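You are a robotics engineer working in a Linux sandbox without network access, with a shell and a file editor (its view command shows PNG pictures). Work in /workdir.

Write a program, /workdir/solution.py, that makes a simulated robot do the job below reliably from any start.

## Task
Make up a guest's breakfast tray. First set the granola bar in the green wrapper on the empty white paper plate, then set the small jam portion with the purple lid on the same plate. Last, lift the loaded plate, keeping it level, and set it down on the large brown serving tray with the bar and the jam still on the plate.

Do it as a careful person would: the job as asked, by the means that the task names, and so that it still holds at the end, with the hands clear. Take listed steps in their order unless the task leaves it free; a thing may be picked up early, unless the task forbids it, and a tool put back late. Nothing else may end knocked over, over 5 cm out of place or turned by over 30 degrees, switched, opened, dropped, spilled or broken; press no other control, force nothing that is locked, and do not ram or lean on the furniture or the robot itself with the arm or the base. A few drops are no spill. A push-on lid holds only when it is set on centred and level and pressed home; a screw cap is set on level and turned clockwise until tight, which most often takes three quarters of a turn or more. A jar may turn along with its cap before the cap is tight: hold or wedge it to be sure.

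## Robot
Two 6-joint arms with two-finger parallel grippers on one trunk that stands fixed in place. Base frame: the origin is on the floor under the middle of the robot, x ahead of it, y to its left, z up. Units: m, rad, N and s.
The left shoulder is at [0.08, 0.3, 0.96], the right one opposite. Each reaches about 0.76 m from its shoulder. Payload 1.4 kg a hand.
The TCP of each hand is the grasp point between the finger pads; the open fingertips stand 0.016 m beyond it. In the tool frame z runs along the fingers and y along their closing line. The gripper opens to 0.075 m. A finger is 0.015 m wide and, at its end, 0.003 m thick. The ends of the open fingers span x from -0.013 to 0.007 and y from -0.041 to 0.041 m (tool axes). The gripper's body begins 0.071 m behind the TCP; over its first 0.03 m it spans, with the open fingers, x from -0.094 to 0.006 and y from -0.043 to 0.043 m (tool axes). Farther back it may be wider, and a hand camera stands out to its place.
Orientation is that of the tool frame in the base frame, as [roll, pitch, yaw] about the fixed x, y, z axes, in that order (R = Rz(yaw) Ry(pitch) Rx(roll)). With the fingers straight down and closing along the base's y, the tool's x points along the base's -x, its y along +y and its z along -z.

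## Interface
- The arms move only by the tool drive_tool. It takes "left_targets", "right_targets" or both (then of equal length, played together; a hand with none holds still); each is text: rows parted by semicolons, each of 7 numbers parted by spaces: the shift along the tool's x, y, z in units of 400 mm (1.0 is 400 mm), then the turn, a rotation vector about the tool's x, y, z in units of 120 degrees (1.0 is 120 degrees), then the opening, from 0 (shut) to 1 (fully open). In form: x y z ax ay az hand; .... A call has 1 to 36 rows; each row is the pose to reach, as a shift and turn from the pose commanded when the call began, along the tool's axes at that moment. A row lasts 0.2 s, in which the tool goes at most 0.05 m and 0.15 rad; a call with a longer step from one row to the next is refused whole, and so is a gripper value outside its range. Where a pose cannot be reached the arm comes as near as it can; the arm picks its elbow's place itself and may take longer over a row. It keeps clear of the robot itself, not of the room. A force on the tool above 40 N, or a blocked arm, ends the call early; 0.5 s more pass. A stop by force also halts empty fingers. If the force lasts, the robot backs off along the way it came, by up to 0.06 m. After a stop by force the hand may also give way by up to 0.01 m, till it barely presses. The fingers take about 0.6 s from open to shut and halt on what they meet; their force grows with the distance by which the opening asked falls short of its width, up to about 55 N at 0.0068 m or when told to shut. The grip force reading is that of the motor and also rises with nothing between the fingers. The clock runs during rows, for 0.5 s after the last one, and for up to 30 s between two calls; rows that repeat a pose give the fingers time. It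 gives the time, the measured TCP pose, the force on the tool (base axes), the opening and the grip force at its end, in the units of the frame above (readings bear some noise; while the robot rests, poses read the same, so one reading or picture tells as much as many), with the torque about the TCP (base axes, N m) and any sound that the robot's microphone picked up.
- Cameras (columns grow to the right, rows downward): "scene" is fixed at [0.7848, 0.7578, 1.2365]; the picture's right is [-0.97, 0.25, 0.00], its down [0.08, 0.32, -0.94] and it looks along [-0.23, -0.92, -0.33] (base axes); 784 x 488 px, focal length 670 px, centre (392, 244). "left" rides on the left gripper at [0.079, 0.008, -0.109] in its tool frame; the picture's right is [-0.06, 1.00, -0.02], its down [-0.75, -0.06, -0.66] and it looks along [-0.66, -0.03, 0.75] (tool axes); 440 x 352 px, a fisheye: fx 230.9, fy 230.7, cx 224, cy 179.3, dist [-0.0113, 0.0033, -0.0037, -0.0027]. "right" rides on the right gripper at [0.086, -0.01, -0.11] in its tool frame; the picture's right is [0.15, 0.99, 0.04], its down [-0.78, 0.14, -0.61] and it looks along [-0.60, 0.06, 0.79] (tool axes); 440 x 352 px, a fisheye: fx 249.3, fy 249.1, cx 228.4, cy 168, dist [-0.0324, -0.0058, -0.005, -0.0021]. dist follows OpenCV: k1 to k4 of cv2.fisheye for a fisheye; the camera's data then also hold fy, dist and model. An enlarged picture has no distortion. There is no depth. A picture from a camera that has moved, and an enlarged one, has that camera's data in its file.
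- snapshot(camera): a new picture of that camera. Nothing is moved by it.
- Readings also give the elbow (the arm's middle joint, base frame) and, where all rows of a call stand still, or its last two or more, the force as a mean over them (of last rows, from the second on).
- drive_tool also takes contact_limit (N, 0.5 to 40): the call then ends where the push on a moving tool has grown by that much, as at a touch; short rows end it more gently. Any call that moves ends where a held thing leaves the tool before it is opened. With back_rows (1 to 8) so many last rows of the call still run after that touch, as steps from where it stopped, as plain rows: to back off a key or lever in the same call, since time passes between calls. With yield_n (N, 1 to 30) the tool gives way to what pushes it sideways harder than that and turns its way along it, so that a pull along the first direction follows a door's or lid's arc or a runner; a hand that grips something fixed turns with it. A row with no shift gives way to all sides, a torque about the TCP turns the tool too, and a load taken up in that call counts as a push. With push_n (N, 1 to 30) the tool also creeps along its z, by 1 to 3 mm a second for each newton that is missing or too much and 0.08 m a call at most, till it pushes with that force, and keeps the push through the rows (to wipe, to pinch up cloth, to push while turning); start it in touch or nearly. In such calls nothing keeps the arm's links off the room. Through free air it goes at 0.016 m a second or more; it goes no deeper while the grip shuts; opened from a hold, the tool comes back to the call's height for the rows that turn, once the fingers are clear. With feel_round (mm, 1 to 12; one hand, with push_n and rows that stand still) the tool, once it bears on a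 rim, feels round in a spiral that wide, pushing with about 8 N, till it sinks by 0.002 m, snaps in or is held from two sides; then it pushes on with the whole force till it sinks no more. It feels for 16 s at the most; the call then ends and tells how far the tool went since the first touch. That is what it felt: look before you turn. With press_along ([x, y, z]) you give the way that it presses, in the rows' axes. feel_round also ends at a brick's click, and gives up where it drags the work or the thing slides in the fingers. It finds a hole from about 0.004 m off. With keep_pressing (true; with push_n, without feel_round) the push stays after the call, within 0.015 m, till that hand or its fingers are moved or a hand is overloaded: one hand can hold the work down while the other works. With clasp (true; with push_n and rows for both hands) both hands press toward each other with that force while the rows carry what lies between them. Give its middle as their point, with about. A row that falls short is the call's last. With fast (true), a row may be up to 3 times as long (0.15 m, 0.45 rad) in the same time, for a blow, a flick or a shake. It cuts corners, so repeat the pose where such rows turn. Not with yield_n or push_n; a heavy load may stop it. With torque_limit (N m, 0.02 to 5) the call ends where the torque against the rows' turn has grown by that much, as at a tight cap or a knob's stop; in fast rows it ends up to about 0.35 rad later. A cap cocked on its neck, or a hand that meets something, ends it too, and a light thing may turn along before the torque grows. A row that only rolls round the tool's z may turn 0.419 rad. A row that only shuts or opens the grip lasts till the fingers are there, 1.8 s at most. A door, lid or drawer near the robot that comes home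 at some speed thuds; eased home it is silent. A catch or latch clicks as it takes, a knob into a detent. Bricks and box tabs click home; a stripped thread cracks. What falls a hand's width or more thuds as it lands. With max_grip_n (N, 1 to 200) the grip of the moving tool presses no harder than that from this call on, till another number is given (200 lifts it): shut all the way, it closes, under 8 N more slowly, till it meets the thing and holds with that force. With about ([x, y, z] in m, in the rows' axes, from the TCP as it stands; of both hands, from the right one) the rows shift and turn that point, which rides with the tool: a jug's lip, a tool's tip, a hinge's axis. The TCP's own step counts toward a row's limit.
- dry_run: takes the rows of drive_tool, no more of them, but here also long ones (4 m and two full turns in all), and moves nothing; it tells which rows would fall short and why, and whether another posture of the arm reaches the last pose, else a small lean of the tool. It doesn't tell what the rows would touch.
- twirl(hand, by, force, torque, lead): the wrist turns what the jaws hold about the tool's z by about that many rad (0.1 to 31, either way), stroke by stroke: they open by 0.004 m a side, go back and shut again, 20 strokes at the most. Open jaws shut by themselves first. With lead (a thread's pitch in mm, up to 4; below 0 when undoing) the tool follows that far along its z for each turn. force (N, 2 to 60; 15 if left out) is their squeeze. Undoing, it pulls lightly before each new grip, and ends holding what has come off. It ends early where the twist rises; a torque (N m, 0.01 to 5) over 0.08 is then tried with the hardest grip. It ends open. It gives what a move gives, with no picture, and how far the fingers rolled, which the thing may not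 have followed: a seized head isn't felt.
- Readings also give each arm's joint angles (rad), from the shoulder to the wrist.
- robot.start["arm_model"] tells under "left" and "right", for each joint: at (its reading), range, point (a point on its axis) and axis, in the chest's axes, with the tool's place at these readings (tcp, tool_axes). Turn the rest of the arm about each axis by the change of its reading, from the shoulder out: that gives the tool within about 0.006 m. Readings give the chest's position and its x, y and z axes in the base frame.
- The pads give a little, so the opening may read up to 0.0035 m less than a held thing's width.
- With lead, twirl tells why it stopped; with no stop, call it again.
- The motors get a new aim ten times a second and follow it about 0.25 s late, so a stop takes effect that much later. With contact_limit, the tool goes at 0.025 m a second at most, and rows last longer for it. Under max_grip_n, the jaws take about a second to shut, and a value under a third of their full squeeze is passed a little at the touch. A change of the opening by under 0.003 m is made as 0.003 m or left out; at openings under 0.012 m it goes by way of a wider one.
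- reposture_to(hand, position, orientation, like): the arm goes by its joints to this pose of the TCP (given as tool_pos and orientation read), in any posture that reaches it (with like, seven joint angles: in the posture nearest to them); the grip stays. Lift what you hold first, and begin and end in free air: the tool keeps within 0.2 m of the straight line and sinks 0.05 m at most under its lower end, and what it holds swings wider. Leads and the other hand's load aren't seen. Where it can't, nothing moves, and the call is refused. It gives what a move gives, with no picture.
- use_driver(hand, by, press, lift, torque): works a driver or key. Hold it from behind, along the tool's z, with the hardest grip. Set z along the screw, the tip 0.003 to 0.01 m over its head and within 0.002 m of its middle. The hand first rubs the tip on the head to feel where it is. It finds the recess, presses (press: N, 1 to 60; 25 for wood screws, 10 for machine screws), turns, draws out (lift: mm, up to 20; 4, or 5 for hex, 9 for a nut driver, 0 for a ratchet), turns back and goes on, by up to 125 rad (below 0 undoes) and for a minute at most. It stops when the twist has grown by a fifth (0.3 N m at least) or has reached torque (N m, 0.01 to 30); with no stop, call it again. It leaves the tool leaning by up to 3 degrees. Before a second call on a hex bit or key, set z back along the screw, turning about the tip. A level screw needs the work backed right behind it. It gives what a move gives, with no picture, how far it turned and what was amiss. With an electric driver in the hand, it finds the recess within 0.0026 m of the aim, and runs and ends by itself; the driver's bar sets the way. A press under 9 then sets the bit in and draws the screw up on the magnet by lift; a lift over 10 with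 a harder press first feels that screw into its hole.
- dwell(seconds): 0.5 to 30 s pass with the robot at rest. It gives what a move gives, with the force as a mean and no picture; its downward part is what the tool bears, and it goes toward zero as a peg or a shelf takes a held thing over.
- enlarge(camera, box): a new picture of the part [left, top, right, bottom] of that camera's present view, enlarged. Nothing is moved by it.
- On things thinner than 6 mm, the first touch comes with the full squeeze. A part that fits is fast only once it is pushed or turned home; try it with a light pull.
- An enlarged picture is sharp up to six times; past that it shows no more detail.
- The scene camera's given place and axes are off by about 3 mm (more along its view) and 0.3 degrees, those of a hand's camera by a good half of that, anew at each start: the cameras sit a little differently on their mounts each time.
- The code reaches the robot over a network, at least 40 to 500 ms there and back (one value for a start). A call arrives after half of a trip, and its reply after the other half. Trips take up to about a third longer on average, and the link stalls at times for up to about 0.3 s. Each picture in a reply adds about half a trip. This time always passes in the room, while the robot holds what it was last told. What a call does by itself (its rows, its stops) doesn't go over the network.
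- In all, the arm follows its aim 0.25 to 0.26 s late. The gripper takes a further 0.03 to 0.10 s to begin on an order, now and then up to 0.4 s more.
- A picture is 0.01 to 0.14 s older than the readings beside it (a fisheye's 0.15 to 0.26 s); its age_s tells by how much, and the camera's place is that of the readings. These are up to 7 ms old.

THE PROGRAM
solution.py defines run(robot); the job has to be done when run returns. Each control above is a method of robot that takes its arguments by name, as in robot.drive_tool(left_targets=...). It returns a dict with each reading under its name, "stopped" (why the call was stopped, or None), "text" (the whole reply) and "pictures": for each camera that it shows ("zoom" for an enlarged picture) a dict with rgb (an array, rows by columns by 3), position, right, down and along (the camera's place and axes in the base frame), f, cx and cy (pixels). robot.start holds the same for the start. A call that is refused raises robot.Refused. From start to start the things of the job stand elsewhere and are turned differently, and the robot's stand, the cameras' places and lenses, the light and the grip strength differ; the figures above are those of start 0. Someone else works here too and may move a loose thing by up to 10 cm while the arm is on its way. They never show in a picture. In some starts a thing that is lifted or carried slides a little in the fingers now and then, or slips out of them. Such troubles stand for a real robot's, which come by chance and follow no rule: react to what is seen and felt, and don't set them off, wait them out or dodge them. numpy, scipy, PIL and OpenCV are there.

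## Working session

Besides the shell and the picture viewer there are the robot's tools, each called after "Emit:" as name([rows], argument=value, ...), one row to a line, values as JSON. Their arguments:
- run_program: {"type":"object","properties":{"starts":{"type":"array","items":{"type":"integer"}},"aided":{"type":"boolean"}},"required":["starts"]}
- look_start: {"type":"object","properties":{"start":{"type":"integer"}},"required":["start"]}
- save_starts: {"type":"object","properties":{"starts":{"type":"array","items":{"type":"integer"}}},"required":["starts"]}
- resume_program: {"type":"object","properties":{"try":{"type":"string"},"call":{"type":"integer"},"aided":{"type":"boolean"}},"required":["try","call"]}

Start 0 reads:
t: 0.0
left_tool_pos: [0.3994, 0.2984, 0.8863]
left_orientation: [-3.135, 0.014, 3.132]
left_force: [0.2, -0.2, -0.1]
left_wrist_torque: [0.0, -0.01, -0.04]
left_gripper_width: 0.0749
left_finger_force: 0.0
left_joint angles: [0.002, 0.463, 0.0, 1.627, 1.04, 1.564, -0.005]
left_elbow: [0.1979, 0.3, 1.1958]
right_tool_pos: [0.3966, -0.2997, 0.8843]
right_orientation: [-3.136, 0.0, -3.134]
right_force: [0.0, 0.3, 0.5]
right_wrist_torque: [0.01, 0.0, 0.0]
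right_gripper_width: 0.0749
right_finger_force: 0.1
right_joint angles: [0.003, 0.466, 0.0, 1.63, 1.045, 1.576, -0.003]
right_elbow: [0.1991, -0.299, 1.1959]
chest position: [-0.0, 0.0001, 0.9602]
chest axes: [[1.0, 0.0, 0.0], [0.0, 1.0, 0.0], [0.0, 0.0, 1.0]]
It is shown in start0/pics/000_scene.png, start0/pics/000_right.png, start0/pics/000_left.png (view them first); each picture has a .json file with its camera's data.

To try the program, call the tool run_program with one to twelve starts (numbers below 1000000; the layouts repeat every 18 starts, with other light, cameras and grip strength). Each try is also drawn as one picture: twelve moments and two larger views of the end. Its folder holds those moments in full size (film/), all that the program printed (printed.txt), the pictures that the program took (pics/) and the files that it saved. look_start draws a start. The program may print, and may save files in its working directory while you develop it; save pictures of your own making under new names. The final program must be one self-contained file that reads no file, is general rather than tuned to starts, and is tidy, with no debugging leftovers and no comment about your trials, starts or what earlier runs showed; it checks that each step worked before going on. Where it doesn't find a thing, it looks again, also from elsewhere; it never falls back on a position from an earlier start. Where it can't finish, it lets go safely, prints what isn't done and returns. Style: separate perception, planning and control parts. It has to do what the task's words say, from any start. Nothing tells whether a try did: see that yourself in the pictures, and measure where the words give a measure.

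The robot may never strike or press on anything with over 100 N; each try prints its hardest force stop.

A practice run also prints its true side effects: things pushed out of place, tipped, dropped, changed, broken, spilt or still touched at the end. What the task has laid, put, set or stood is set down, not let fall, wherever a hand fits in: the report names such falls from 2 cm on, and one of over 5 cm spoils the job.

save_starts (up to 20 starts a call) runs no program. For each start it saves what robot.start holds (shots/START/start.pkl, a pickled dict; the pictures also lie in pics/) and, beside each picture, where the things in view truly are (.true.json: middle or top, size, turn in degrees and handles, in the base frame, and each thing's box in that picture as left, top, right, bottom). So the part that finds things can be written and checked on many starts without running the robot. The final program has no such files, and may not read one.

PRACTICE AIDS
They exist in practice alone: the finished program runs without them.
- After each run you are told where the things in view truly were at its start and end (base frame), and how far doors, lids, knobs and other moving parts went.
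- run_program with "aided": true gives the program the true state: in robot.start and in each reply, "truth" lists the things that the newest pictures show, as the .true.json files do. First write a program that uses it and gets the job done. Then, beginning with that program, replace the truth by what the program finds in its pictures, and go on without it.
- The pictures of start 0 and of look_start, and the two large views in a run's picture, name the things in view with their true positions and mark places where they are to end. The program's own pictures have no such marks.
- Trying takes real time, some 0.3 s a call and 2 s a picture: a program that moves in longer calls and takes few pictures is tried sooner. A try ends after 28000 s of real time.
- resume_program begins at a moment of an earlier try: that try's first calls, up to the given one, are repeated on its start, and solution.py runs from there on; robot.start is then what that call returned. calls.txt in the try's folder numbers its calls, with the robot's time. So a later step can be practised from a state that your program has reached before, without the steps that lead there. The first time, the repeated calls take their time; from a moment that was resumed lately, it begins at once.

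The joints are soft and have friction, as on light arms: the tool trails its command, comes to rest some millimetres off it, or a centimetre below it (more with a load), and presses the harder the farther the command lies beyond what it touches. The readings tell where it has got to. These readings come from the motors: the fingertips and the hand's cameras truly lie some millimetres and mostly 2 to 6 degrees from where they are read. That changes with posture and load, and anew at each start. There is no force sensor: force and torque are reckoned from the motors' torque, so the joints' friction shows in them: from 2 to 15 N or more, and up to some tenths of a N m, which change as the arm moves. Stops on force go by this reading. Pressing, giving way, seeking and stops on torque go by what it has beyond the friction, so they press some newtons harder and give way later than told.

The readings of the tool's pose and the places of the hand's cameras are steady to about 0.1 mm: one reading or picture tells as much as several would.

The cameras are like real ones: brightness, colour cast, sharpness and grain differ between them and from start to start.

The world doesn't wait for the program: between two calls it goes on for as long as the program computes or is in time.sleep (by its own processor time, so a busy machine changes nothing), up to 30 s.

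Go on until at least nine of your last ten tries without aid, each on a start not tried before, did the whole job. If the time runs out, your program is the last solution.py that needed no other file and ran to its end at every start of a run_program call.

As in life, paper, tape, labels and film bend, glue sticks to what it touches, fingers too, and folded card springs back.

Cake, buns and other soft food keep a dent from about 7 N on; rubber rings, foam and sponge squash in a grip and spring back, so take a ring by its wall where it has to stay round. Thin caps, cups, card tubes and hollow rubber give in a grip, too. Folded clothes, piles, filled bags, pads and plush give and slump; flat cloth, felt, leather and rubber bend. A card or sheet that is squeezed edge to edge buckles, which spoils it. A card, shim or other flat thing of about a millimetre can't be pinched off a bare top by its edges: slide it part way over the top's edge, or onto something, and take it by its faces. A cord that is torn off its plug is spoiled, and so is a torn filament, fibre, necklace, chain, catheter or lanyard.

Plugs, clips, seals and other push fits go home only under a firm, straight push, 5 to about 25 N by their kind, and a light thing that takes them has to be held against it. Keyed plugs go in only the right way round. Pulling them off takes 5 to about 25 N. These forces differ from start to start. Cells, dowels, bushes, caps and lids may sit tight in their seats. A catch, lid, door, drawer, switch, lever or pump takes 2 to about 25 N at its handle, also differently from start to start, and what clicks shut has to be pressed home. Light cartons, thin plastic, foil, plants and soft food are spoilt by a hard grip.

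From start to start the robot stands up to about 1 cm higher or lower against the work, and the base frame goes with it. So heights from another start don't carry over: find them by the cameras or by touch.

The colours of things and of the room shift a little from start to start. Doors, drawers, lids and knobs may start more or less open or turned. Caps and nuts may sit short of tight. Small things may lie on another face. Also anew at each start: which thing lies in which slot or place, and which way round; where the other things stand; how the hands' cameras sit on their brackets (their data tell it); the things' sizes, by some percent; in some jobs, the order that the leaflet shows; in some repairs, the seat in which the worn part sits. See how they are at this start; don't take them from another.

```bash
cd /workdir; ls -laR . | head -50; cat start0/pics/*.json; nproc; python3 -c "import cv2, numpy, scipy; print(cv2.__version__, numpy.__version__, scipy.__version__)"
```

```text
.:
total 16
drwxr-xr-x  4 agent agent 4096 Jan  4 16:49 .
drwxr-xr-x 22 root  root  4096 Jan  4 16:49 ..
drwxr-xr-x  2 agent agent 4096 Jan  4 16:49 pics
drwxr-xr-x  3 agent agent 4096 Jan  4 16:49 start0

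./pics:
total 8
drwxr-xr-x 2 agent agent 4096 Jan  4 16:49 .
drwxr-xr-x 4 agent agent 4096 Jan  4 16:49 ..

./start0:
total 12
drwxr-xr-x 3 agent agent 4096 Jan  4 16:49 .
drwxr-xr-x 4 agent agent 4096 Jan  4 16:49 ..
drwxr-xr-x 2 agent agent 4096 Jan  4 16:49 pics

./start0/pics:
total 1024
drwxr-xr-x 2 agent agent   4096 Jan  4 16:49 .
drwxr-xr-x 3 agent agent   4096 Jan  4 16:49 ..
-rw-r--r-- 1 agent agent    277 Jan  1  1970 000_left.json
-rw-r--r-- 1 agent agent 233401 Jan  1  1970 000_left.png
-rw-r--r-- 1 agent agent    275 Jan  1  1970 000_right.json
-rw-r--r-- 1 agent agent 238245 Jan  1  1970 000_right.png
-rw-r--r-- 1 agent agent    198 Jan  1  1970 000_scene.json
-rw-r--r-- 1 agent agent 551564 Jan  1  1970 000_scene.png
{"position": [0.3191, 0.3087, 0.9937], "right": [0.0705, 0.9975, 0.0089], "down": [0.7404, -0.0583, 0.6696], "along": [0.6685, -0.0406, -0.7427], "f": 230.9, "cx": 224.0, "cy": 179.3, "fy": 230.7, "dist": [-0.0113, 0.0033, -0.0037, -0.0027], "model": "fisheye", "age_s": 0.225}{"position": [0.3104, -0.3112, 0.994], "right": [-0.1539, 0.9871, -0.0445], "down": [0.7819, 0.1491, 0.6053], "along": [0.604, 0.0583, -0.7948], "f": 249.3, "cx": 228.4, "cy": 168.0, "fy": 249.1, "dist": [-0.0324, -0.0058, -0.005, -0.0021], "model": "fisheye", "age_s": 0.21}{"position": [0.7848, 0.7578, 1.2365], "right": [-0.9694, 0.2455, 0.0], "down": [0.0806, 0.3184, -0.9445], "along": [-0.2319, -0.9156, -0.3284], "f": 670.4, "cx": 392.0, "cy": 244.0, "age_s": 0.092}2
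4.12.0 2.3.5 1.16.1
```

View /workdir/start0/pics/000_scene.png

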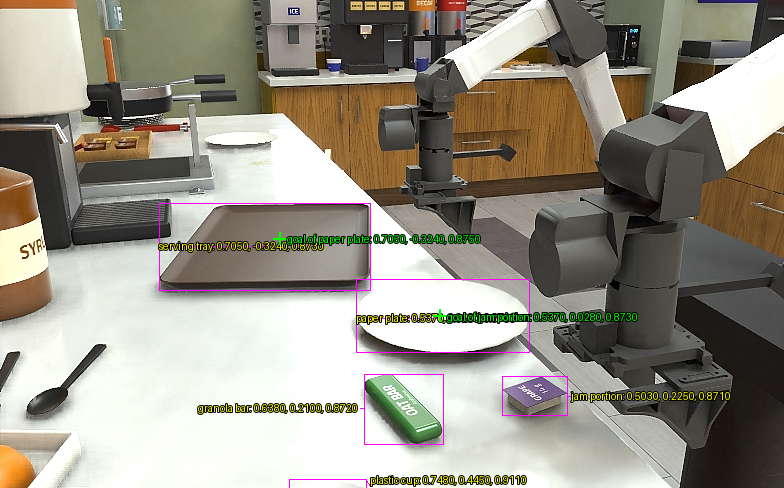

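View /workdir/start0/pics/000_right.png

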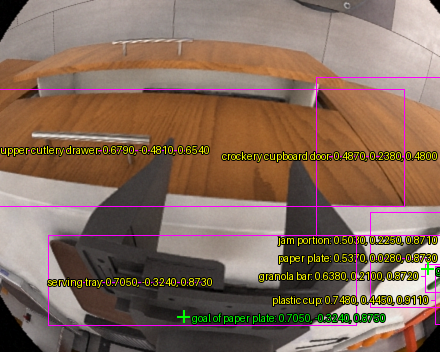

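View /workdir/start0/pics/000_left.png

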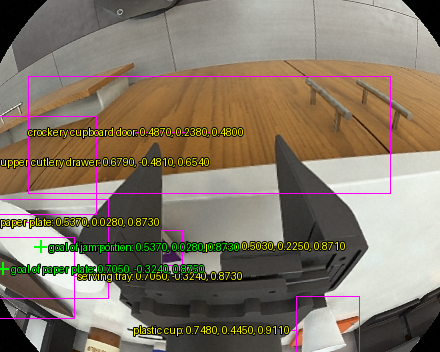

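Emit:
save_starts(starts=[0,1,2,3,4,5,6,7,8,9,10,11,12,13,14,15,16,17])

```text
shots/0: start.pkl, pics/000_scene.true.json, pics/000_right.true.json, pics/000_left.true.json
shots/1: start.pkl, pics/000_scene.true.json, pics/000_right.true.json, pics/000_left.true.json
shots/2: start.pkl, pics/000_scene.true.json, pics/000_right.true.json, pics/000_left.true.json
shots/3: start.pkl, pics/000_scene.true.json, pics/000_right.true.json, pics/000_left.true.json
shots/4: start.pkl, pics/000_scene.true.json, pics/000_right.true.json, pics/000_left.true.json
shots/5: start.pkl, pics/000_scene.true.json, pics/000_right.true.json, pics/000_left.true.json
shots/6: start.pkl, pics/000_scene.true.json, pics/000_right.true.json, pics/000_left.true.json
shots/7: start.pkl, pics/000_scene.true.json, pics/000_right.true.json, pics/000_left.true.json
shots/8: start.pkl, pics/000_scene.true.json, pics/000_right.true.json, pics/000_left.true.json
shots/9: start.pkl, pics/000_scene.true.json, pics/000_right.true.json, pics/000_left.true.json
shots/10: start.pkl, pics/000_scene.true.json, pics/000_right.true.json, pics/000_left.true.json
shots/11: start.pkl, pics/000_scene.true.json, pics/000_right.true.json, pics/000_left.true.json
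shots/12: start.pkl, pics/000_scene.true.json, pics/000_right.true.json, pics/000_left.true.json
shots/13: start.pkl, pics/000_scene.true.json, pics/000_right.true.json, pics/000_left.true.json
shots/14: start.pkl, pics/000_scene.true.json, pics/000_right.true.json, pics/000_left.true.json
shots/15: start.pkl, pics/000_scene.true.json, pics/000_right.true.json, pics/000_left.true.json
shots/16: start.pkl, pics/000_scene.true.json, pics/000_right.true.json, pics/000_left.true.json
shots/17: start.pkl, pics/000_scene.true.json, pics/000_right.true.json, pics/000_left.true.json
```

```bash
cd /workdir; ls shots/0 shots/0/pics; cat shots/0/pics/000_scene.true.json; echo; cat shots/0/pics/000_left.true.json; echo; python3 -c "
import pickle
d=pickle.load(open('shots/0/start.pkl','rb'))
for k,v in d.items():
    if k=='pictures':
        for c,p in v.items(): print(c,{a:(b if a!='rgb' else b.shape) for a,b in p.items()})
    else: print(k,':',v)
"
```

```text
shots/0:
pics
start.pkl

shots/0/pics:
000_left.json
000_left.png
000_left.true.json
000_right.json
000_right.png
000_right.true.json
000_scene.json
000_scene.png
000_scene.true.json
{"time_s": 0.0, "things": [{"name": "granola bar", "centre": [0.638, 0.21, 0.872], "size": [0.11, 0.035, 0.016], "yaw": -77.0, "tilt": 0, "foot_top_z": [0.864, 0.88], "box": [364, 374, 443, 444]}, {"name": "paper plate", "centre": [0.537, 0.028, 0.873], "size": [0.216, 0.216, 0.017], "yaw": -17.0, "tilt": 0, "foot_top_z": [0.864, 0.881], "box": [356, 279, 529, 352]}, {"name": "jam portion", "centre": [0.503, 0.225, 0.871], "size": [0.034, 0.046, 0.013], "yaw": -74.0, "tilt": 0, "foot_top_z": [0.864, 0.877], "box": [502, 376, 567, 415]}, {"name": "serving tray", "centre": [0.705, -0.324, 0.873], "size": [0.4, 0.3, 0.018], "yaw": -102.0, "tilt":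 0, "foot_top_z": [0.864, 0.882], "box": [159, 203, 370, 290]}, {"name": "plastic cup", "centre": [0.748, 0.445, 0.911], "size": [0.079, 0.079, 0.093], "yaw": 29.0, "tilt": 0, "foot_top_z": [0.864, 0.957], "box": [289, 479, 366, 488]}, {"name": "upper cutlery drawer", "centre": [0.679, -0.481, 0.654], "handles": [[0.474, -0.49, 0.749]], "moves": "slides", "axis": [-1.0, -0.04, 0.0], "now": 0.0, "shut_open": [0.0, 0.42]}, {"name": "crockery cupboard door", "centre": [0.487, 0.238, 0.48], "handles": [[0.432, 0.454, 0.672]], "moves": "turns", "axis": [0.0, 0.0, 1.0], "pivot": [0.491, -0.034, -0.001], "now": 0.0, "shut_open": [0.0, 100.0]}]}
{"time_s": 0.0, "things": [{"name": "granola bar", "centre": [0.638, 0.21, 0.872], "size": [0.11, 0.035, 0.016], "yaw": -77.0, "tilt": 0, "foot_top_z": [0.864, 0.88]}, {"name": "paper plate", "centre": [0.537, 0.028, 0.873], "size": [0.216, 0.216, 0.017], "yaw": -17.0, "tilt": 0, "foot_top_z": [0.864, 0.881], "box": [-15, 199, 108, 298]}, {"name": "jam portion", "centre": [0.503, 0.225, 0.871], "size": [0.034, 0.046, 0.013], "yaw": -74.0, "tilt": 0, "foot_top_z": [0.864, 0.877], "box": [161, 230, 182, 265]}, {"name": "serving tray", "centre": [0.705, -0.324, 0.873], "size": [0.4, 0.3, 0.018], "yaw": -102.0, "tilt": 0, "foot_top_z": [0.864, 0.882], "box": [-27, 237, 74, 318]}, {"name": "plastic cup", "centre": [0.748, 0.445, 0.911], "size": [0.079, 0.079, 0.093], "yaw": 29.0, "tilt": 0, "foot_top_z": [0.864, 0.957], "box": [296, 296, 359, 359]}, {"name": "upper cutlery drawer", "centre": [0.679, -0.481, 0.654], "handles": [[0.474, -0.49, 0.749]], "moves": "slides", "axis": [-1.0, -0.04, 0.0], "now": 0.0, "shut_open": [0.0, 0.42], "box": [-31, 116, 96, 214]}, {"name": "crockery cupboard door", "centre": [0.487, 0.238, 0.48], "handles": [[0.432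, 0.454, 0.672]], "moves": "turns", "axis": [0.0, 0.0, 1.0], "pivot": [0.491, -0.034, -0.001], "now": 0.0, "shut_open": [0.0, 100.0], "box": [28, 76, 390, 193]}]}
stopped : None
text : t: 0.0
left_tool_pos: [0.3994, 0.2984, 0.8863]
left_orientation: [-3.135, 0.014, 3.132]
left_force: [0.2, -0.2, -0.1]
left_wrist_torque: [0.0, -0.01, -0.04]
left_gripper_width: 0.0749
left_finger_force: 0.0
left_joint angles: [0.002, 0.463, 0.0, 1.627, 1.04, 1.564, -0.005]
left_elbow: [0.1979, 0.3, 1.1958]
right_tool_pos: [0.3966, -0.2997, 0.8843]
right_orientation: [-3.136, 0.0, -3.134]
right_force: [0.0, 0.3, 0.5]
right_wrist_torque: [0.01, 0.0, 0.0]
right_gripper_width: 0.0749
right_finger_force: 0.1
right_joint angles: [0.003, 0.466, 0.0, 1.63, 1.045, 1.576, -0.003]
right_elbow: [0.1991, -0.299, 1.1959]
chest position: [-0.0, 0.0001, 0.9602]
chest axes: [[1.0, 0.0, 0.0], [0.0, 1.0, 0.0], [0.0, 0.0, 1.0]]
t : 0.0
left_tool_pos : [0.3994, 0.2984, 0.8863]
left_orientation : [-3.135, 0.014, 3.132]
left_force : [0.2, -0.2, -0.1]
left_wrist_torque : [0.0, -0.01, -0.04]
left_gripper_width : 0.0749
left_finger_force : 0.0
left_joint angles : [0.002, 0.463, 0.0, 1.627, 1.04, 1.564, -0.005]
left_elbow : [0.1979, 0.3, 1.1958]
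right_tool_pos : [0.3966, -0.2997, 0.8843]
right_orientation : [-3.136, 0.0, -3.134]
right_force : [0.0, 0.3, 0.5]
right_wrist_torque : [0.01, 0.0, 0.0]
right_gripper_width : 0.0749
right_finger_force : 0.1
right_joint angles : [0.003, 0.466, 0.0, 1.63, 1.045, 1.576, -0.003]
right_elbow : [0.1991, -0.299, 1.1959]
chest position : [-0.0, 0.0001, 0.9602]
chest axes : [[1.0, 0.0, 0.0], [0.0, 1.0, 0.0], [0.0, 0.0, 1.0]]
scene {'position': array([0.7848, 0.7578, 1.2365]), 'right': array([-0.9694,  0.2455,  0.    ]), 'down': array([ 0.0806,  0.3184, -0.9445]), 'along': array([-0.2319, -0.9156, -0.3284]), 'f': 670.4, 'cx': 392.0, 'cy': 244.0, 'age_s': 0.092, 'rgb': (488, 784, 3)}
right {'position': array([ 0.3104, -0.3112,  0.994 ]), 'right': array([-0.1539,  0.9871, -0.0445]), 'down': array([0.7819, 0.1491, 0.6053]), 'along': array([ 0.604 ,  0.0583, -0.7948]), 'f': 249.3, 'cx': 228.4, 'cy': 168.0, 'fy': 249.1, 'dist': array([-0.0324, -0.0058, -0.005 , -0.0021]), 'model': 'fisheye', 'age_s': 0.21, 'rgb': (352, 440, 3)}
left {'position': array([0.3191, 0.3087, 0.9937]), 'right': array([0.0705, 0.9975, 0.0089]), 'down': array([ 0.7404, -0.0583,  0.6696]), 'along': array([ 0.6685, -0.0406, -0.7427]), 'f': 230.9, 'cx': 224.0, 'cy': 179.3, 'fy': 230.7, 'dist': array([-0.0113,  0.0033, -0.0037, -0.0027]), 'model': 'fisheye', 'age_s': 0.225, 'rgb': (352, 440, 3)}
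arm_model : {'left': {'at': [0.00244, 0.46164, 0.0, 1.62647, 1.03969, 1.56434, -0.00559], 'range': [[-2.58309, 3.01942], [-1.53589, 2.05949], [0.0, 0.0], [0.03491, 3.05433], [-1.53589, 1.53589], [0.03491, 3.10669], [-2.05949, 2.05949]], 'point': [[0.06, 0.3, -0.0409], [0.08, 0.2999, 0.0], [0.08, 0.2999, 0.0], [0.1976, 0.2996, 0.2364], [0.4402, 0.2991, 0.1673], [0.4807, 0.299, 0.0939], [0.4417, 0.2989, 0.058]], 'axis': [[0.0, 0.0, -1.0], [0.0024, 1.0, 0.0], [0.0, 0.0, 0.0], [0.0024, 1.0, 0.0], [0.0024, 1.0, 0.0], [0.9999, -0.0024, 0.0138], [-0.0138, 0.0064, 0.9999]], 'slides': [False, False, False, False, False, False, False], 'tcp': [0.3995, 0.2984, -0.0735], 'tool_axes': [[-0.9999, 0.0079, -0.0138], [0.008, 0.9999, -0.0063], [0.0138, -0.0064, -0.9999]]}, 'right': {'at': [0.00419, 0.46653, 0.0, 1.63049, 1.0451, 1.57586, -0.00349], 'range': [[-2.58309, 3.01942], [-1.53589, 2.05949], [0.0, 0.0], [0.03491, 3.05433], [-1.53589, 1.53589], [0.03491, 3.10669], [-2.05949, 2.05949]], 'point': [[0.06, -0.3, -0.0409], [0.08, -0.2999, 0.0], [0.08, -0.2999, 0.0], [0.1988, -0.2994, 0.2358], [0.4407, -0.2984, 0.1646], [0.4802, -0.2982, 0.0906], [0.4407, -0.2986, 0.0553]], 'axis': [[0.0, 0.0, 1.0], [-0.0042, 1.0, 0.0], [0.0, 0.0, 0.0], [-0.0042, 1.0, 0.0], [-0.0042, 1.0, 0.0], [-1.0, -0.0042, 0.0007], [-0.0007, -0.005, -1.0]], 'slides': [False, False, False, False, False, False, False], 'tcp': [0.3966, -0.2996, -0.0757], 'tool_axes': [[-1.0, -0.0078, 0.0007], [-0.0078, 1.0, -0.005], [-0.0007, -0.005, -1.0]]}}
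```

```bash
cd /workdir; mkdir -p dev; cat > dev/mont.py <<'E'
import sys,cv2,numpy as np
def mont(files,out,cols=3,scale=1.0):
    ims=[cv2.imread(f) if isinstance(f,str) else f for f in files]
    ims=[cv2.resize(i,None,fx=scale,fy=scale,interpolation=cv2.INTER_AREA) for i in ims]
    h=max(i.shape[0] for i in ims);w=max(i.shape[1] for i in ims)
    rows=(len(ims)+cols-1)//cols
    M=np.zeros((rows*h,cols*w,3),np.uint8)
    for k,i in enumerate(ims):
        r,c=divmod(k,cols);M[r*h:r*h+i.shape[0],c*w:c*w+i.shape[1]]=i
    cv2.imwrite(out,M)
if __name__=='__main__':
    mont(sys.argv[4:],sys.argv[1],int(sys.argv[2]),float(sys.argv[3]))
E
python3 dev/mont.py dev/m1.png 3 0.8 $(for i in 0 1 2 3 4 5 6 7 8; do echo shots/$i/pics/000_scene.png; done); python3 dev/mont.py dev/m2.png 3 0.8 $(for i in 9 10 11 12 13 14 15 16 17; do echo shots/$i/pics/000_scene.png; done)
```

```text
(no output)
```

View /workdir/dev/m1.png

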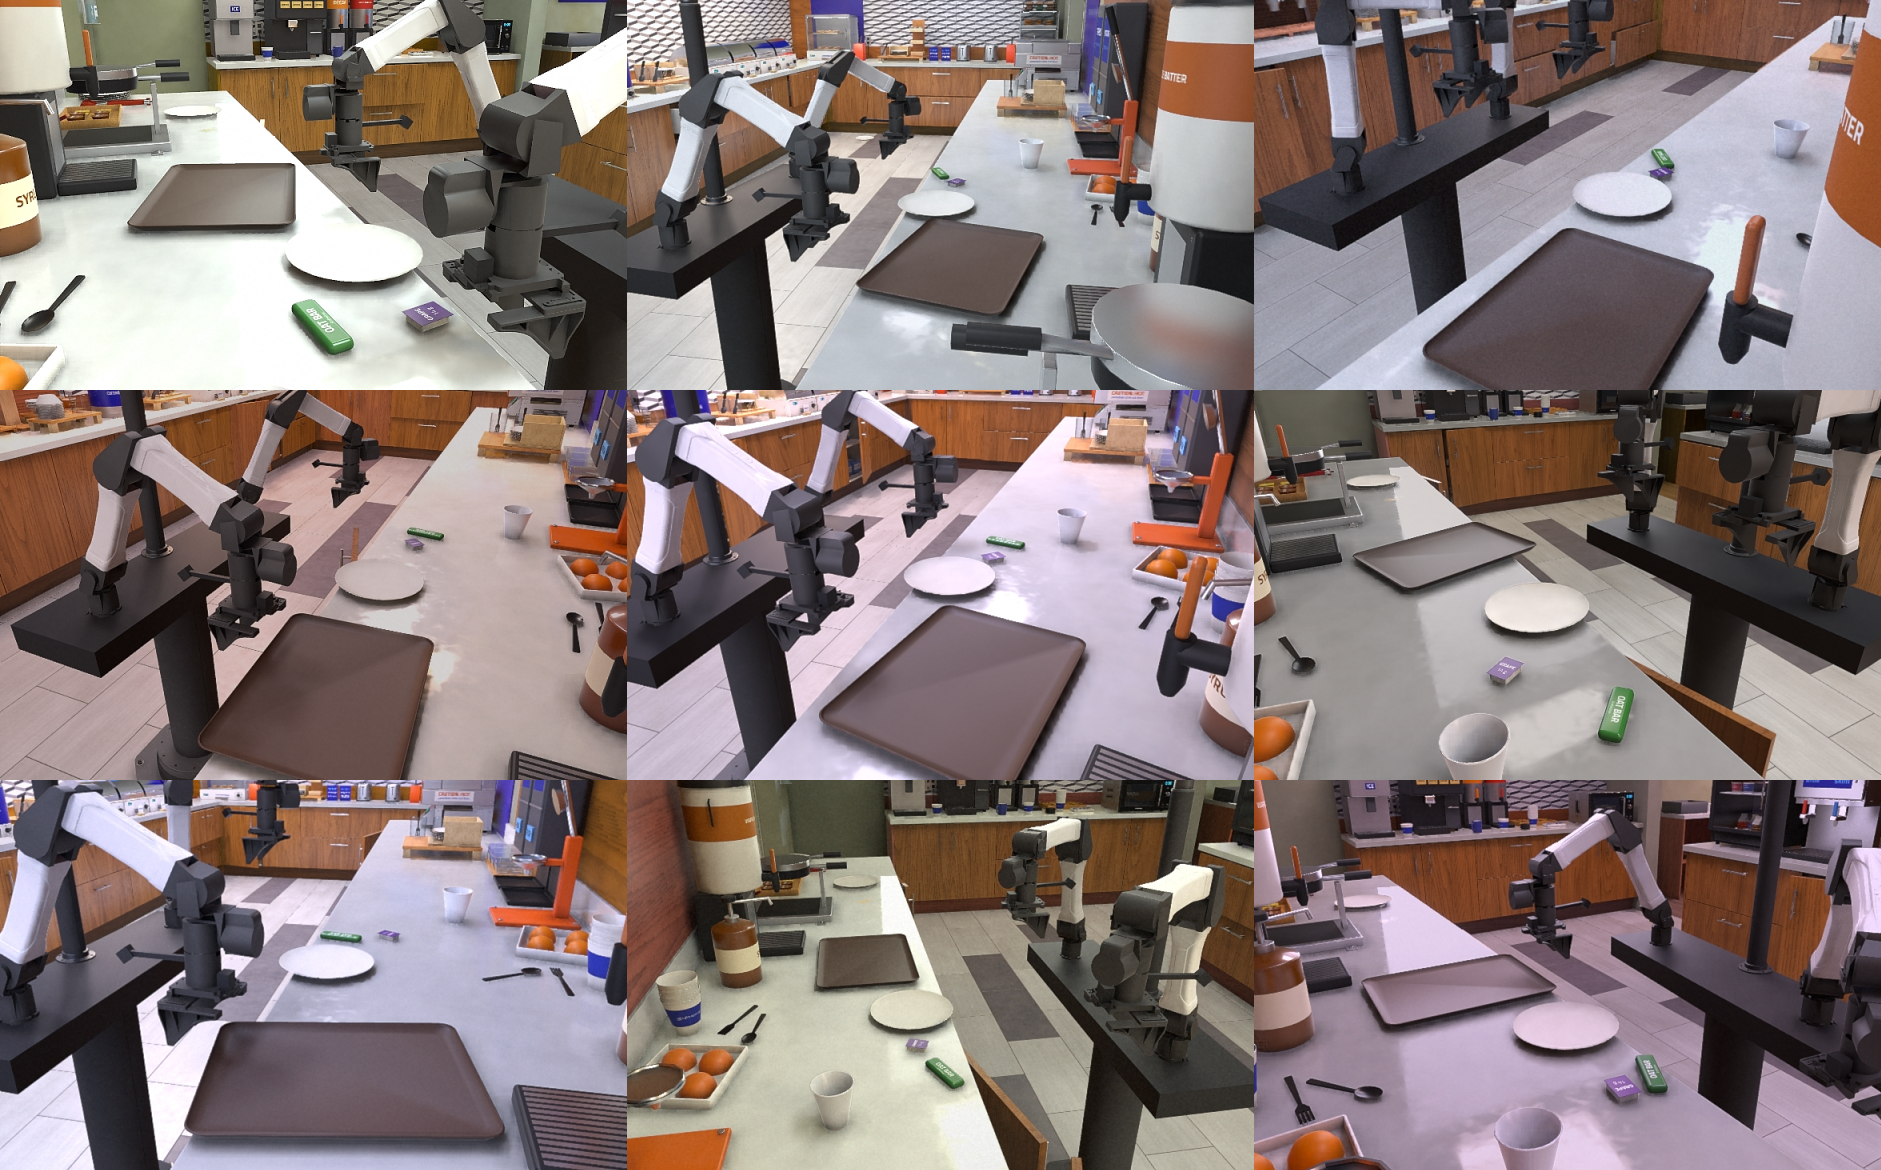

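View /workdir/dev/m2.png

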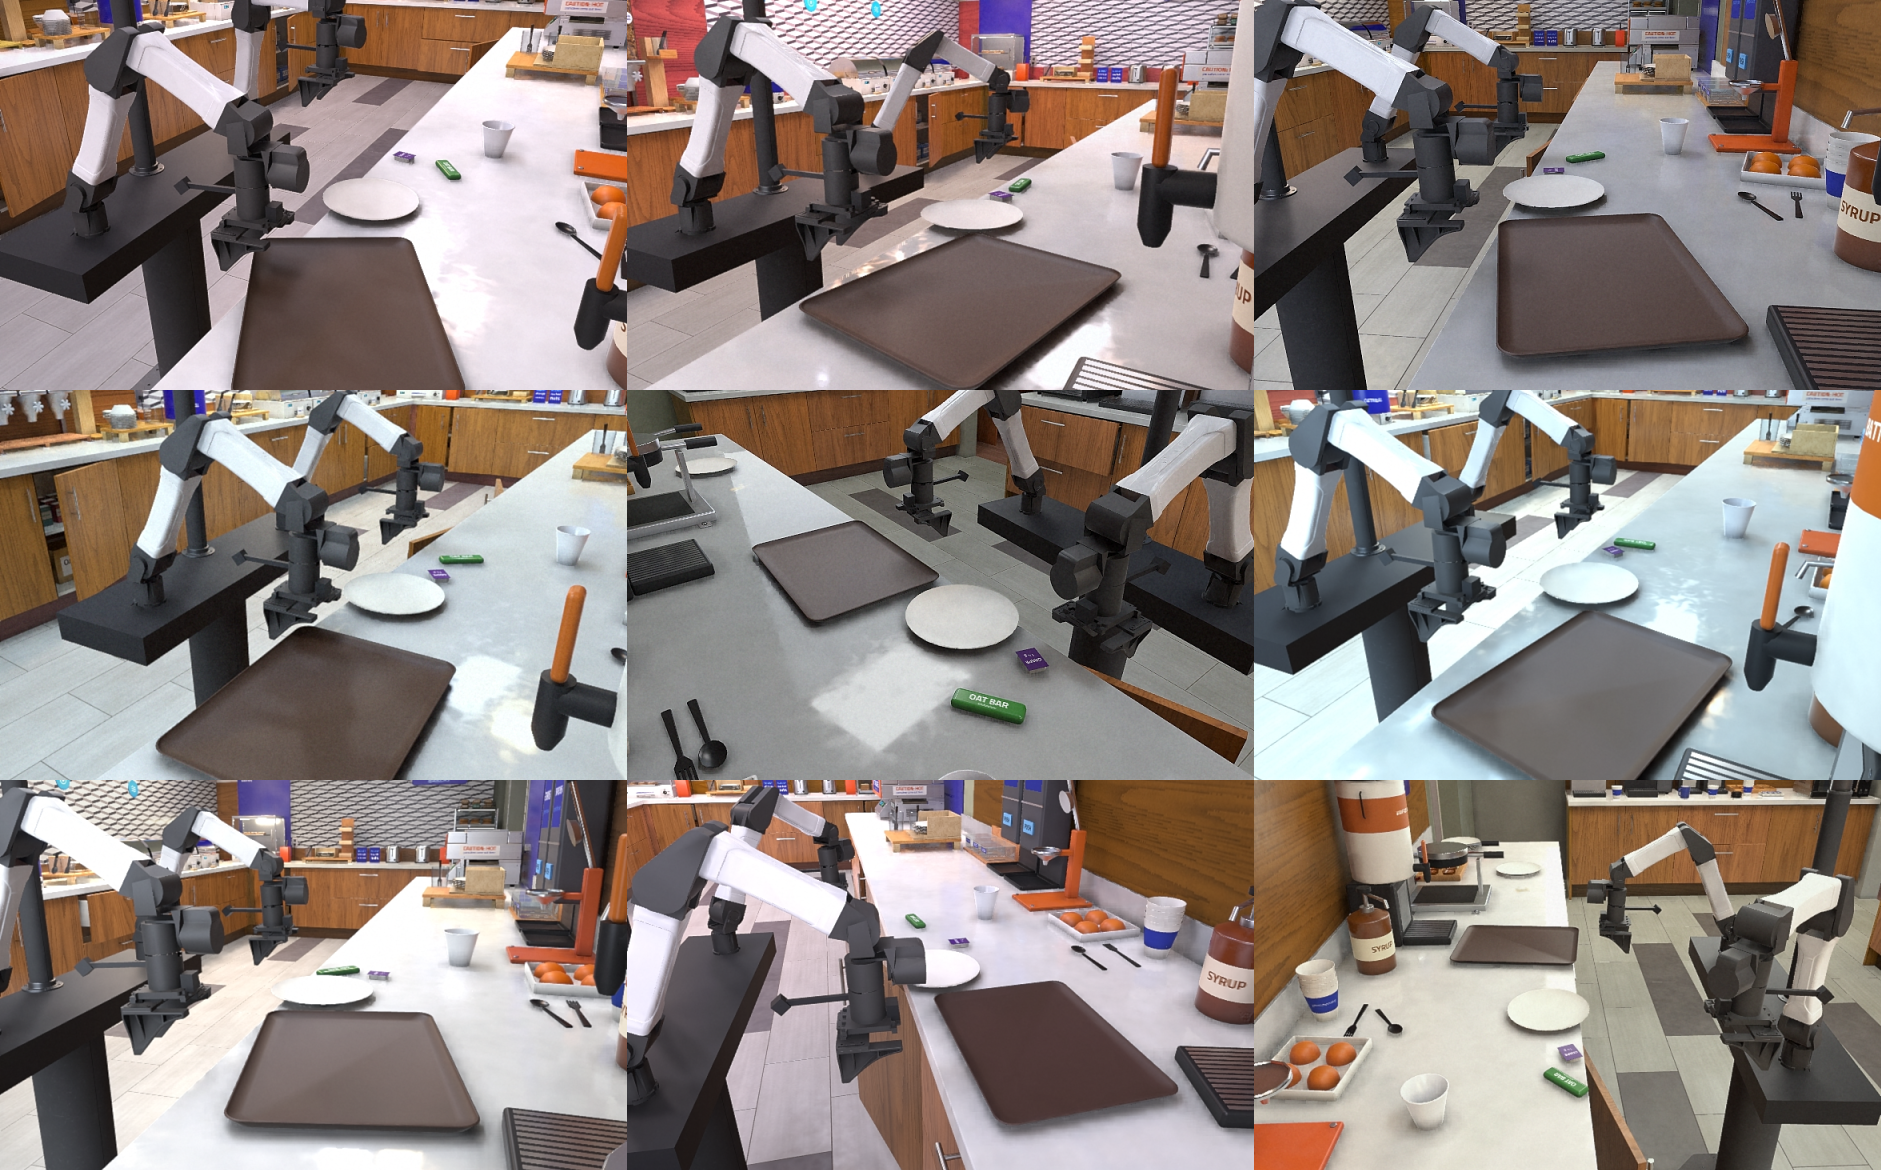

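```bash
cd /workdir; cat > dev/tab.py <<'E'
import json,sys,pickle
for s in sys.argv[1:]:
    T={}
    for c in ['left','right','scene']:
        for t in json.load(open(f'shots/{s}/pics/000_{c}.true.json'))['things']: T[t['name']]=t
    d=pickle.load(open(f'shots/{s}/start.pkl','rb'))
    p=d['pictures']['scene']
    print('==',s,'cam',p['position'],p['along'],p['f'],'L',d['left_tool_pos'],'R',d['right_tool_pos'])
    for n,t in T.items():
        print('   ',n,t['centre'],t.get('size'),t.get('yaw'),t.get('tilt'),t.get('foot_top_z'),t.get('handles',''),t.get('axis',''),t.get('now',''))
E
python3 dev/tab.py $(seq 0 17)
```

```text
== 0 cam [0.7848 0.7578 1.2365] [-0.2319 -0.9156 -0.3284] 670.4 L [0.3994, 0.2984, 0.8863] R [0.3966, -0.2997, 0.8843]
    granola bar [0.638, 0.21, 0.872] [0.11, 0.035, 0.016] -77.0 0 [0.864, 0.88]   
    paper plate [0.537, 0.028, 0.873] [0.216, 0.216, 0.017] -17.0 0 [0.864, 0.881]   
    jam portion [0.503, 0.225, 0.871] [0.034, 0.046, 0.013] -74.0 0 [0.864, 0.877]   
    serving tray [0.705, -0.324, 0.873] [0.4, 0.3, 0.018] -102.0 0 [0.864, 0.882]   
    plastic cup [0.748, 0.445, 0.911] [0.079, 0.079, 0.093] 29.0 0 [0.864, 0.957]   
    upper cutlery drawer [0.679, -0.481, 0.654] None None None None [[0.474, -0.49, 0.749]] [-1.0, -0.04, 0.0] 0.0
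    crockery cupboard door [0.487, 0.238, 0.48] None None None None [[0.432, 0.454, 0.672]] [0.0, 0.0, 1.0] 0.0
== 1 cam [ 0.9771 -1.2795  1.3755] [-0.2417  0.9186 -0.3128] 670.4 L [0.2729, 0.5831, 0.8869] R [0.3968, -0.2998, 0.8842]
    granola bar [0.531, 0.408, 0.871] [0.11, 0.035, 0.016] -58.0 0 [0.863, 0.879]   
    paper plate [0.603, 0.091, 0.872] [0.216, 0.216, 0.017] 1.0 0 [0.863, 0.88]   
    jam portion [0.61, 0.313, 0.87] [0.036, 0.048, 0.014] 151.0 0 [0.863, 0.878]   
    serving tray [0.745, -0.249, 0.872] [0.4, 0.3, 0.018] -97.0 0 [0.863, 0.881]   
== 2 cam [ 1.0205 -1.0022  1.3902] [-0.4299  0.7831 -0.4495] 652.4 L [0.3028, 0.3029, 1.0319] R [0.2454, -0.1165, 1.0331]
    granola bar [0.642, 0.194, 0.868] [0.11, 0.035, 0.016] 125.0 0 [0.86, 0.876]   
    paper plate [0.635, -0.051, 0.869] [0.216, 0.216, 0.017] 11.0 0 [0.86, 0.877]   
    jam portion [0.672, 0.099, 0.867] [0.033, 0.045, 0.014] -32.0 0 [0.86, 0.874]   
    serving tray [0.739, -0.441, 0.869] [0.4, 0.3, 0.018] -92.0 0 [0.86, 0.878]   
== 3 cam [ 0.8699 -0.9563  1.4212] [-0.3594  0.804  -0.4738] 595.2 L [0.288, 0.5719, 0.8882] R [0.397, -0.2974, 0.8844]
    granola bar [0.631, 0.41, 0.877] [0.11, 0.035, 0.016] 173.0 0 [0.869, 0.885]   
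    paper plate [0.595, 0.055, 0.878] [0.216, 0.216, 0.017] 12.0 0 [0.869, 0.886]   
    jam portion [0.621, 0.313, 0.877] [0.034, 0.046, 0.015] -135.0 0 [0.869, 0.884]   
    serving tray [0.638, -0.36, 0.878] [0.4, 0.3, 0.018] 94.0 0 [0.869, 0.887]   
    upper cutlery drawer [0.72, -0.456, 0.659] None None None None [[0.515, -0.463, 0.754]] [-1.0, -0.03, 0.0] 0.0
== 4 cam [ 0.9027 -0.9559  1.3608] [-0.2912  0.8514 -0.4363] 606.6 L [0.3924, 0.3031, 0.8908] R [0.3969, -0.3031, 0.8843]
    granola bar [0.668, 0.303, 0.878] [0.11, 0.035, 0.016] -13.0 0 [0.87, 0.886]   
    paper plate [0.589, 0.036, 0.878] [0.216, 0.216, 0.017] -13.0 0 [0.87, 0.887]   
    jam portion [0.661, 0.185, 0.877] [0.035, 0.048, 0.013] -47.0 0 [0.87, 0.883]   
    serving tray [0.734, -0.331, 0.879] [0.4, 0.3, 0.018] 79.0 0 [0.87, 0.888]   
    upper cutlery drawer [0.713, -0.497, 0.66] None None None None [[0.507, -0.495, 0.755]] [-1.0, 0.01, 0.0] 0.0
    crockery cupboard door [0.558, 0.23, 0.486] None None None None [[0.514, 0.45, 0.678]] [0.0, 0.0, 1.0] 0.0
    plastic cup [0.834, 0.386, 0.913] [0.079, 0.079, 0.085] 88.0 0 [0.87, 0.955]   
== 5 cam [1.0117 0.7179 1.3213] [-0.5012 -0.7458 -0.4389] 578.0 L [0.3058, 0.2997, 1.0316] R [0.2549, -0.0989, 1.03]
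    granola bar [0.661, 0.325, 0.866] [0.11, 0.035, 0.016] 39.0 0 [0.858, 0.874]   
    paper plate [0.596, -0.014, 0.866] [0.216, 0.216, 0.017] -13.0 0 [0.858, 0.875]   
    jam portion [0.75, 0.144, 0.865] [0.034, 0.046, 0.015] 117.0 0 [0.858, 0.873]   
    serving tray [0.635, -0.419, 0.867] [0.4, 0.3, 0.018] 12.0 0 [0.858, 0.876]   
== 6 cam [ 0.8131 -1.0113  1.3042] [-0.2395  0.8951 -0.3761] 660.8 L [0.233, 0.485, 1.0332] R [0.3976, -0.303, 0.8842]
    granola bar [0.543, 0.289, 0.869] [0.11, 0.035, 0.016] 173.0 0 [0.861, 0.877]   
    paper plate [0.553, 0.086, 0.87] [0.216, 0.216, 0.017] -5.0 0 [0.861, 0.878]   
    jam portion [0.664, 0.33, 0.868] [0.034, 0.045, 0.014] -116.0 0 [0.861, 0.876]   
    serving tray [0.68, -0.353, 0.87] [0.4, 0.3, 0.018] 14.0 0 [0.861, 0.879]   
    upper cutlery drawer [0.713, -0.412, 0.651] None None None None [[0.508, -0.425, 0.746]] [-1.0, -0.06, 0.0] 0.0
== 7 cam [0.7622 1.2443 1.535 ] [-0.1523 -0.8968 -0.4154] 670.4 L [0.2558, 0.4743, 1.0312] R [0.249, -0.1136, 1.0324]
    granola bar [0.59, 0.297, 0.867] [0.11, 0.035, 0.016] 114.0 0 [0.859, 0.875]   
    paper plate [0.625, 0.01, 0.868] [0.216, 0.216, 0.017] 100.0 0 [0.859, 0.876]   
    jam portion [0.633, 0.18, 0.866] [0.032, 0.043, 0.014] -114.0 0 [0.859, 0.873]   
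    serving tray [0.729, -0.358, 0.868] [0.4, 0.3, 0.018] 90.0 0 [0.859, 0.877]   
== 8 cam [0.9738 1.0316 1.3691] [-0.3806 -0.8487 -0.3672] 670.4 L [0.2544, 0.5972, 0.8825] R [0.3981, -0.2999, 0.8842]
    granola bar [0.515, 0.358, 0.875] [0.11, 0.035, 0.016] -109.0 0 [0.867, 0.883]   
    paper plate [0.578, 0.138, 0.876] [0.216, 0.216, 0.017] -171.0 0 [0.867, 0.884]   
    jam portion [0.585, 0.383, 0.875] [0.036, 0.049, 0.014] -1.0 0 [0.867, 0.882]   
    serving tray [0.727, -0.167, 0.876] [0.4, 0.3, 0.018] -174.0 0 [0.867, 0.885]   
    upper cutlery drawer [0.67, -0.387, 0.658] None None None None [[0.466, -0.409, 0.752]] [-0.99, -0.11, 0.0] 0.0837
    plastic fork [0.693, -0.081, 0.627] [0.155, 0.022, 0.004] -83.0 0 [0.625, 0.629]   
    plastic fork tray [0.735, -0.236, 0.633] [0.492, 0.142, 0.024] -84.0 0 [0.621, 0.645]   
== 9 cam [ 0.8354 -0.9772  1.3754] [-0.3487  0.83   -0.4352] 645.0 L [0.3196, 0.2337, 1.031] R [0.3971, -0.3009, 0.8859]
    granola bar [0.678, 0.293, 0.866] [0.11, 0.035, 0.016] -61.0 0 [0.858, 0.874]   
    paper plate [0.548, 0.037, 0.866] [0.216, 0.216, 0.017] 9.0 0 [0.858, 0.875]   
    jam portion [0.554, 0.334, 0.865] [0.035, 0.047, 0.014] 75.0 0 [0.858, 0.872]   
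    serving tray [0.616, -0.345, 0.867] [0.4, 0.3, 0.018] -66.0 0 [0.858, 0.876]   
    upper cutlery drawer [0.644, -0.497, 0.648] None None None None [[0.439, -0.486, 0.743]] [-1.0, 0.05, 0.0] 0.0
== 10 cam [ 1.0062 -0.9714  1.2114] [-0.4679  0.8441 -0.2619] 670.4 L [0.3092, 0.5542, 0.8875] R [0.3975, -0.2993, 0.8843]
    granola bar [0.523, 0.32, 0.869] [0.11, 0.035, 0.016] 95.0 0 [0.861, 0.877]   
    paper plate [0.532, 0.009, 0.87] [0.216, 0.216, 0.017] 1.0 0 [0.861, 0.878]   
    jam portion [0.524, 0.189, 0.868] [0.035, 0.048, 0.014] -114.0 0 [0.861, 0.875]   
    serving tray [0.692, -0.327, 0.87] [0.4, 0.3, 0.018] 78.0 0 [0.861, 0.879]   
    upper cutlery drawer [0.671, -0.501, 0.652] None None None None [[0.466, -0.504, 0.746]] [-1.0, -0.01, 0.0] 0.0
== 11 cam [ 0.7036 -1.0775  1.251 ] [-0.0793  0.9399 -0.3321] 652.4 L [0.3971, 0.2997, 0.8855] R [0.3973, -0.2992, 0.8844]
    granola bar [0.653, 0.269, 0.883] [0.11, 0.035, 0.016] 35.0 0 [0.875, 0.891]   
    paper plate [0.597, -0.031, 0.883] [0.216, 0.216, 0.017] 172.0 0 [0.875, 0.892]   
    jam portion [0.581, 0.127, 0.881] [0.033, 0.045, 0.013] -84.0 0 [0.875, 0.888]   
    serving tray [0.699, -0.378, 0.884] [0.4, 0.3, 0.018] -79.0 0 [0.875, 0.893]   
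    crockery cupboard door [0.562, 0.192, 0.49] None None None None [[0.524, 0.413, 0.682]] [0.0, 0.0, 1.0] 0.0
    upper cutlery drawer [0.698, -0.538, 0.665] None None None None [[0.492, -0.531, 0.76]] [-1.0, 0.03, 0.0] 0.0
== 12 cam [ 0.8621 -1.0854  1.3592] [-0.4197  0.8138 -0.402 ] 670.4 L [0.3972, 0.2996, 0.8852] R [0.3978, -0.3009, 0.8841]
    granola bar [0.62, 0.213, 0.88] [0.11, 0.035, 0.016] 31.0 0 [0.872, 0.888]   
    paper plate [0.54, -0.074, 0.881] [0.216, 0.216, 0.017] -19.0 0 [0.872, 0.889]   
    jam portion [0.598, 0.079, 0.879] [0.036, 0.048, 0.013] -147.0 0 [0.872, 0.885]   
    serving tray [0.578, -0.497, 0.881] [0.4, 0.3, 0.018] -92.0 0 [0.872, 0.89]   
    upper cutlery drawer [0.601, -0.593, 0.662] None None None None [[0.397, -0.57, 0.757]] [-0.99, 0.11, 0.0] 0.0
    crockery cupboard door [0.523, 0.146, 0.488] None None None None [[0.503, 0.369, 0.68]] [0.0, 0.0, 1.0] 0.0
== 13 cam [1.002  0.6774 1.38  ] [-0.451  -0.7331 -0.5092] 566.8 L [0.399, 0.2972, 0.8864] R [0.398, -0.3004, 0.8841]
    granola bar [0.68, 0.302, 0.882] [0.11, 0.035, 0.016] 128.0 0 [0.874, 0.89]   
    paper plate [0.584, 0.091, 0.882] [0.216, 0.216, 0.017] 10.0 0 [0.874, 0.891]   
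    jam portion [0.558, 0.26, 0.881] [0.033, 0.044, 0.013] -14.0 0 [0.874, 0.887]   
    serving tray [0.701, -0.235, 0.883] [0.4, 0.3, 0.018] 94.0 0 [0.874, 0.892]   
    crockery cupboard door [0.445, 0.267, 0.49] None None None None [[0.32, 0.452, 0.681]] [0.0, 0.0, 1.0] 16.9
    upper cutlery drawer [0.75, -0.424, 0.664] None None None None [[0.546, -0.443, 0.759]] [-1.0, -0.09, 0.0] 0.0
== 14 cam [ 0.9463 -0.9624  1.3484] [-0.3599  0.8365 -0.4132] 641.8 L [0.3974, 0.2971, 0.885] R [0.3969, -0.2995, 0.8846]
    granola bar [0.6, 0.286, 0.876] [0.11, 0.035, 0.016] -178.0 0 [0.868, 0.884]   
    paper plate [0.583, -0.004, 0.876] [0.216, 0.216, 0.017] -106.0 0 [0.868, 0.885]   
    jam portion [0.568, 0.206, 0.874] [0.032, 0.044, 0.013] -121.0 0 [0.868, 0.881]   
    serving tray [0.725, -0.353, 0.877] [0.4, 0.3, 0.018] -104.0 0 [0.868, 0.886]   
    upper cutlery drawer [0.671, -0.489, 0.658] None None None None [[0.466, -0.48, 0.753]] [-1.0, 0.05, 0.0] 0.0
    crockery cupboard door [0.545, 0.243, 0.483] None None None None [[0.511, 0.464, 0.675]] [0.0, 0.0, 1.0] 0.0
== 15 cam [ 0.8366 -1.0497  1.2067] [-0.203   0.9438 -0.2607] 670.4 L [0.3966, 0.2996, 0.8865] R [0.3936, -0.303, 0.8846]
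    granola bar [0.624, 0.203, 0.878] [0.11, 0.035, 0.016] -142.0 0 [0.87, 0.886]   
    paper plate [0.621, 0.02, 0.878] [0.216, 0.216, 0.017] 12.0 0 [0.87, 0.887]   
    jam portion [0.724, 0.186, 0.876] [0.032, 0.043, 0.013] 83.0 0 [0.87, 0.883]   
    serving tray [0.729, -0.314, 0.879] [0.4, 0.3, 0.018] -81.0 0 [0.87, 0.888]   
    upper cutlery drawer [0.666, -0.495, 0.66] None None None None [[0.461, -0.484, 0.755]] [-1.0, 0.05, 0.0] 0.0498
    plastic fork tray [0.755, -0.357, 0.636] [0.492, 0.142, 0.024] -93.0 0 [0.624, 0.648]   
== 16 cam [ 0.45   -0.9676  1.3574] [ 0.1432  0.8909 -0.431 ] 587.5 L [0.296, 0.5652, 0.8878] R [0.3966, -0.3019, 0.8845]
    granola bar [0.591, 0.404, 0.881] [0.11, 0.035, 0.016] 103.0 0 [0.873, 0.889]   
    paper plate [0.598, 0.04, 0.881] [0.216, 0.216, 0.017] -6.0 0 [0.873, 0.89]   
    jam portion [0.688, 0.201, 0.88] [0.034, 0.046, 0.014] 95.0 0 [0.873, 0.887]   
    serving tray [0.738, -0.285, 0.882] [0.4, 0.3, 0.018] 96.0 0 [0.873, 0.891]   
== 17 cam [0.5584 1.3045 1.5904] [ 0.0177 -0.8902 -0.4552] 670.4 L [0.2311, 0.4946, 1.0295] R [0.3964, -0.3006, 0.8844]
    granola bar [0.581, 0.39, 0.865] [0.11, 0.035, 0.016] -42.0 0 [0.857, 0.873]   
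    paper plate [0.633, 0.096, 0.865] [0.216, 0.216, 0.017] -1.0 0 [0.857, 0.874]   
    jam portion [0.574, 0.288, 0.864] [0.037, 0.049, 0.013] 25.0 0 [0.857, 0.87]   
    serving tray [0.755, -0.33, 0.866] [0.4, 0.3, 0.018] 178.0 0 [0.857, 0.875]   
```

Emit:
save_starts(starts=[18,19,20,21,22,23,24,25,26,27,28,29,30,31,32,33,34,35])

```text
shots/18: start.pkl, pics/000_scene.true.json, pics/000_right.true.json, pics/000_left.true.json
shots/19: start.pkl, pics/000_scene.true.json, pics/000_right.true.json, pics/000_left.true.json
shots/20: start.pkl, pics/000_scene.true.json, pics/000_right.true.json, pics/000_left.true.json
shots/21: start.pkl, pics/000_scene.true.json, pics/000_right.true.json, pics/000_left.true.json
shots/22: start.pkl, pics/000_scene.true.json, pics/000_right.true.json, pics/000_left.true.json
shots/23: start.pkl, pics/000_scene.true.json, pics/000_right.true.json, pics/000_left.true.json
shots/24: start.pkl, pics/000_scene.true.json, pics/000_right.true.json, pics/000_left.true.json
shots/25: start.pkl, pics/000_scene.true.json, pics/000_right.true.json, pics/000_left.true.json
shots/26: start.pkl, pics/000_scene.true.json, pics/000_right.true.json, pics/000_left.true.json
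shots/27: start.pkl, pics/000_scene.true.json, pics/000_right.true.json, pics/000_left.true.json
shots/28: start.pkl, pics/000_scene.true.json, pics/000_right.true.json, pics/000_left.true.json
shots/29: start.pkl, pics/000_scene.true.json, pics/000_right.true.json, pics/000_left.true.json
shots/30: start.pkl, pics/000_scene.true.json, pics/000_right.true.json, pics/000_left.true.json
shots/31: start.pkl, pics/000_scene.true.json, pics/000_right.true.json, pics/000_left.true.json
shots/32: start.pkl, pics/000_scene.true.json, pics/000_right.true.json, pics/000_left.true.json
shots/33: start.pkl, pics/000_scene.true.json, pics/000_right.true.json, pics/000_left.true.json
shots/34: start.pkl, pics/000_scene.true.json, pics/000_right.true.json, pics/000_left.true.json
shots/35: start.pkl, pics/000_scene.true.json, pics/000_right.true.json, pics/000_left.true.json
```

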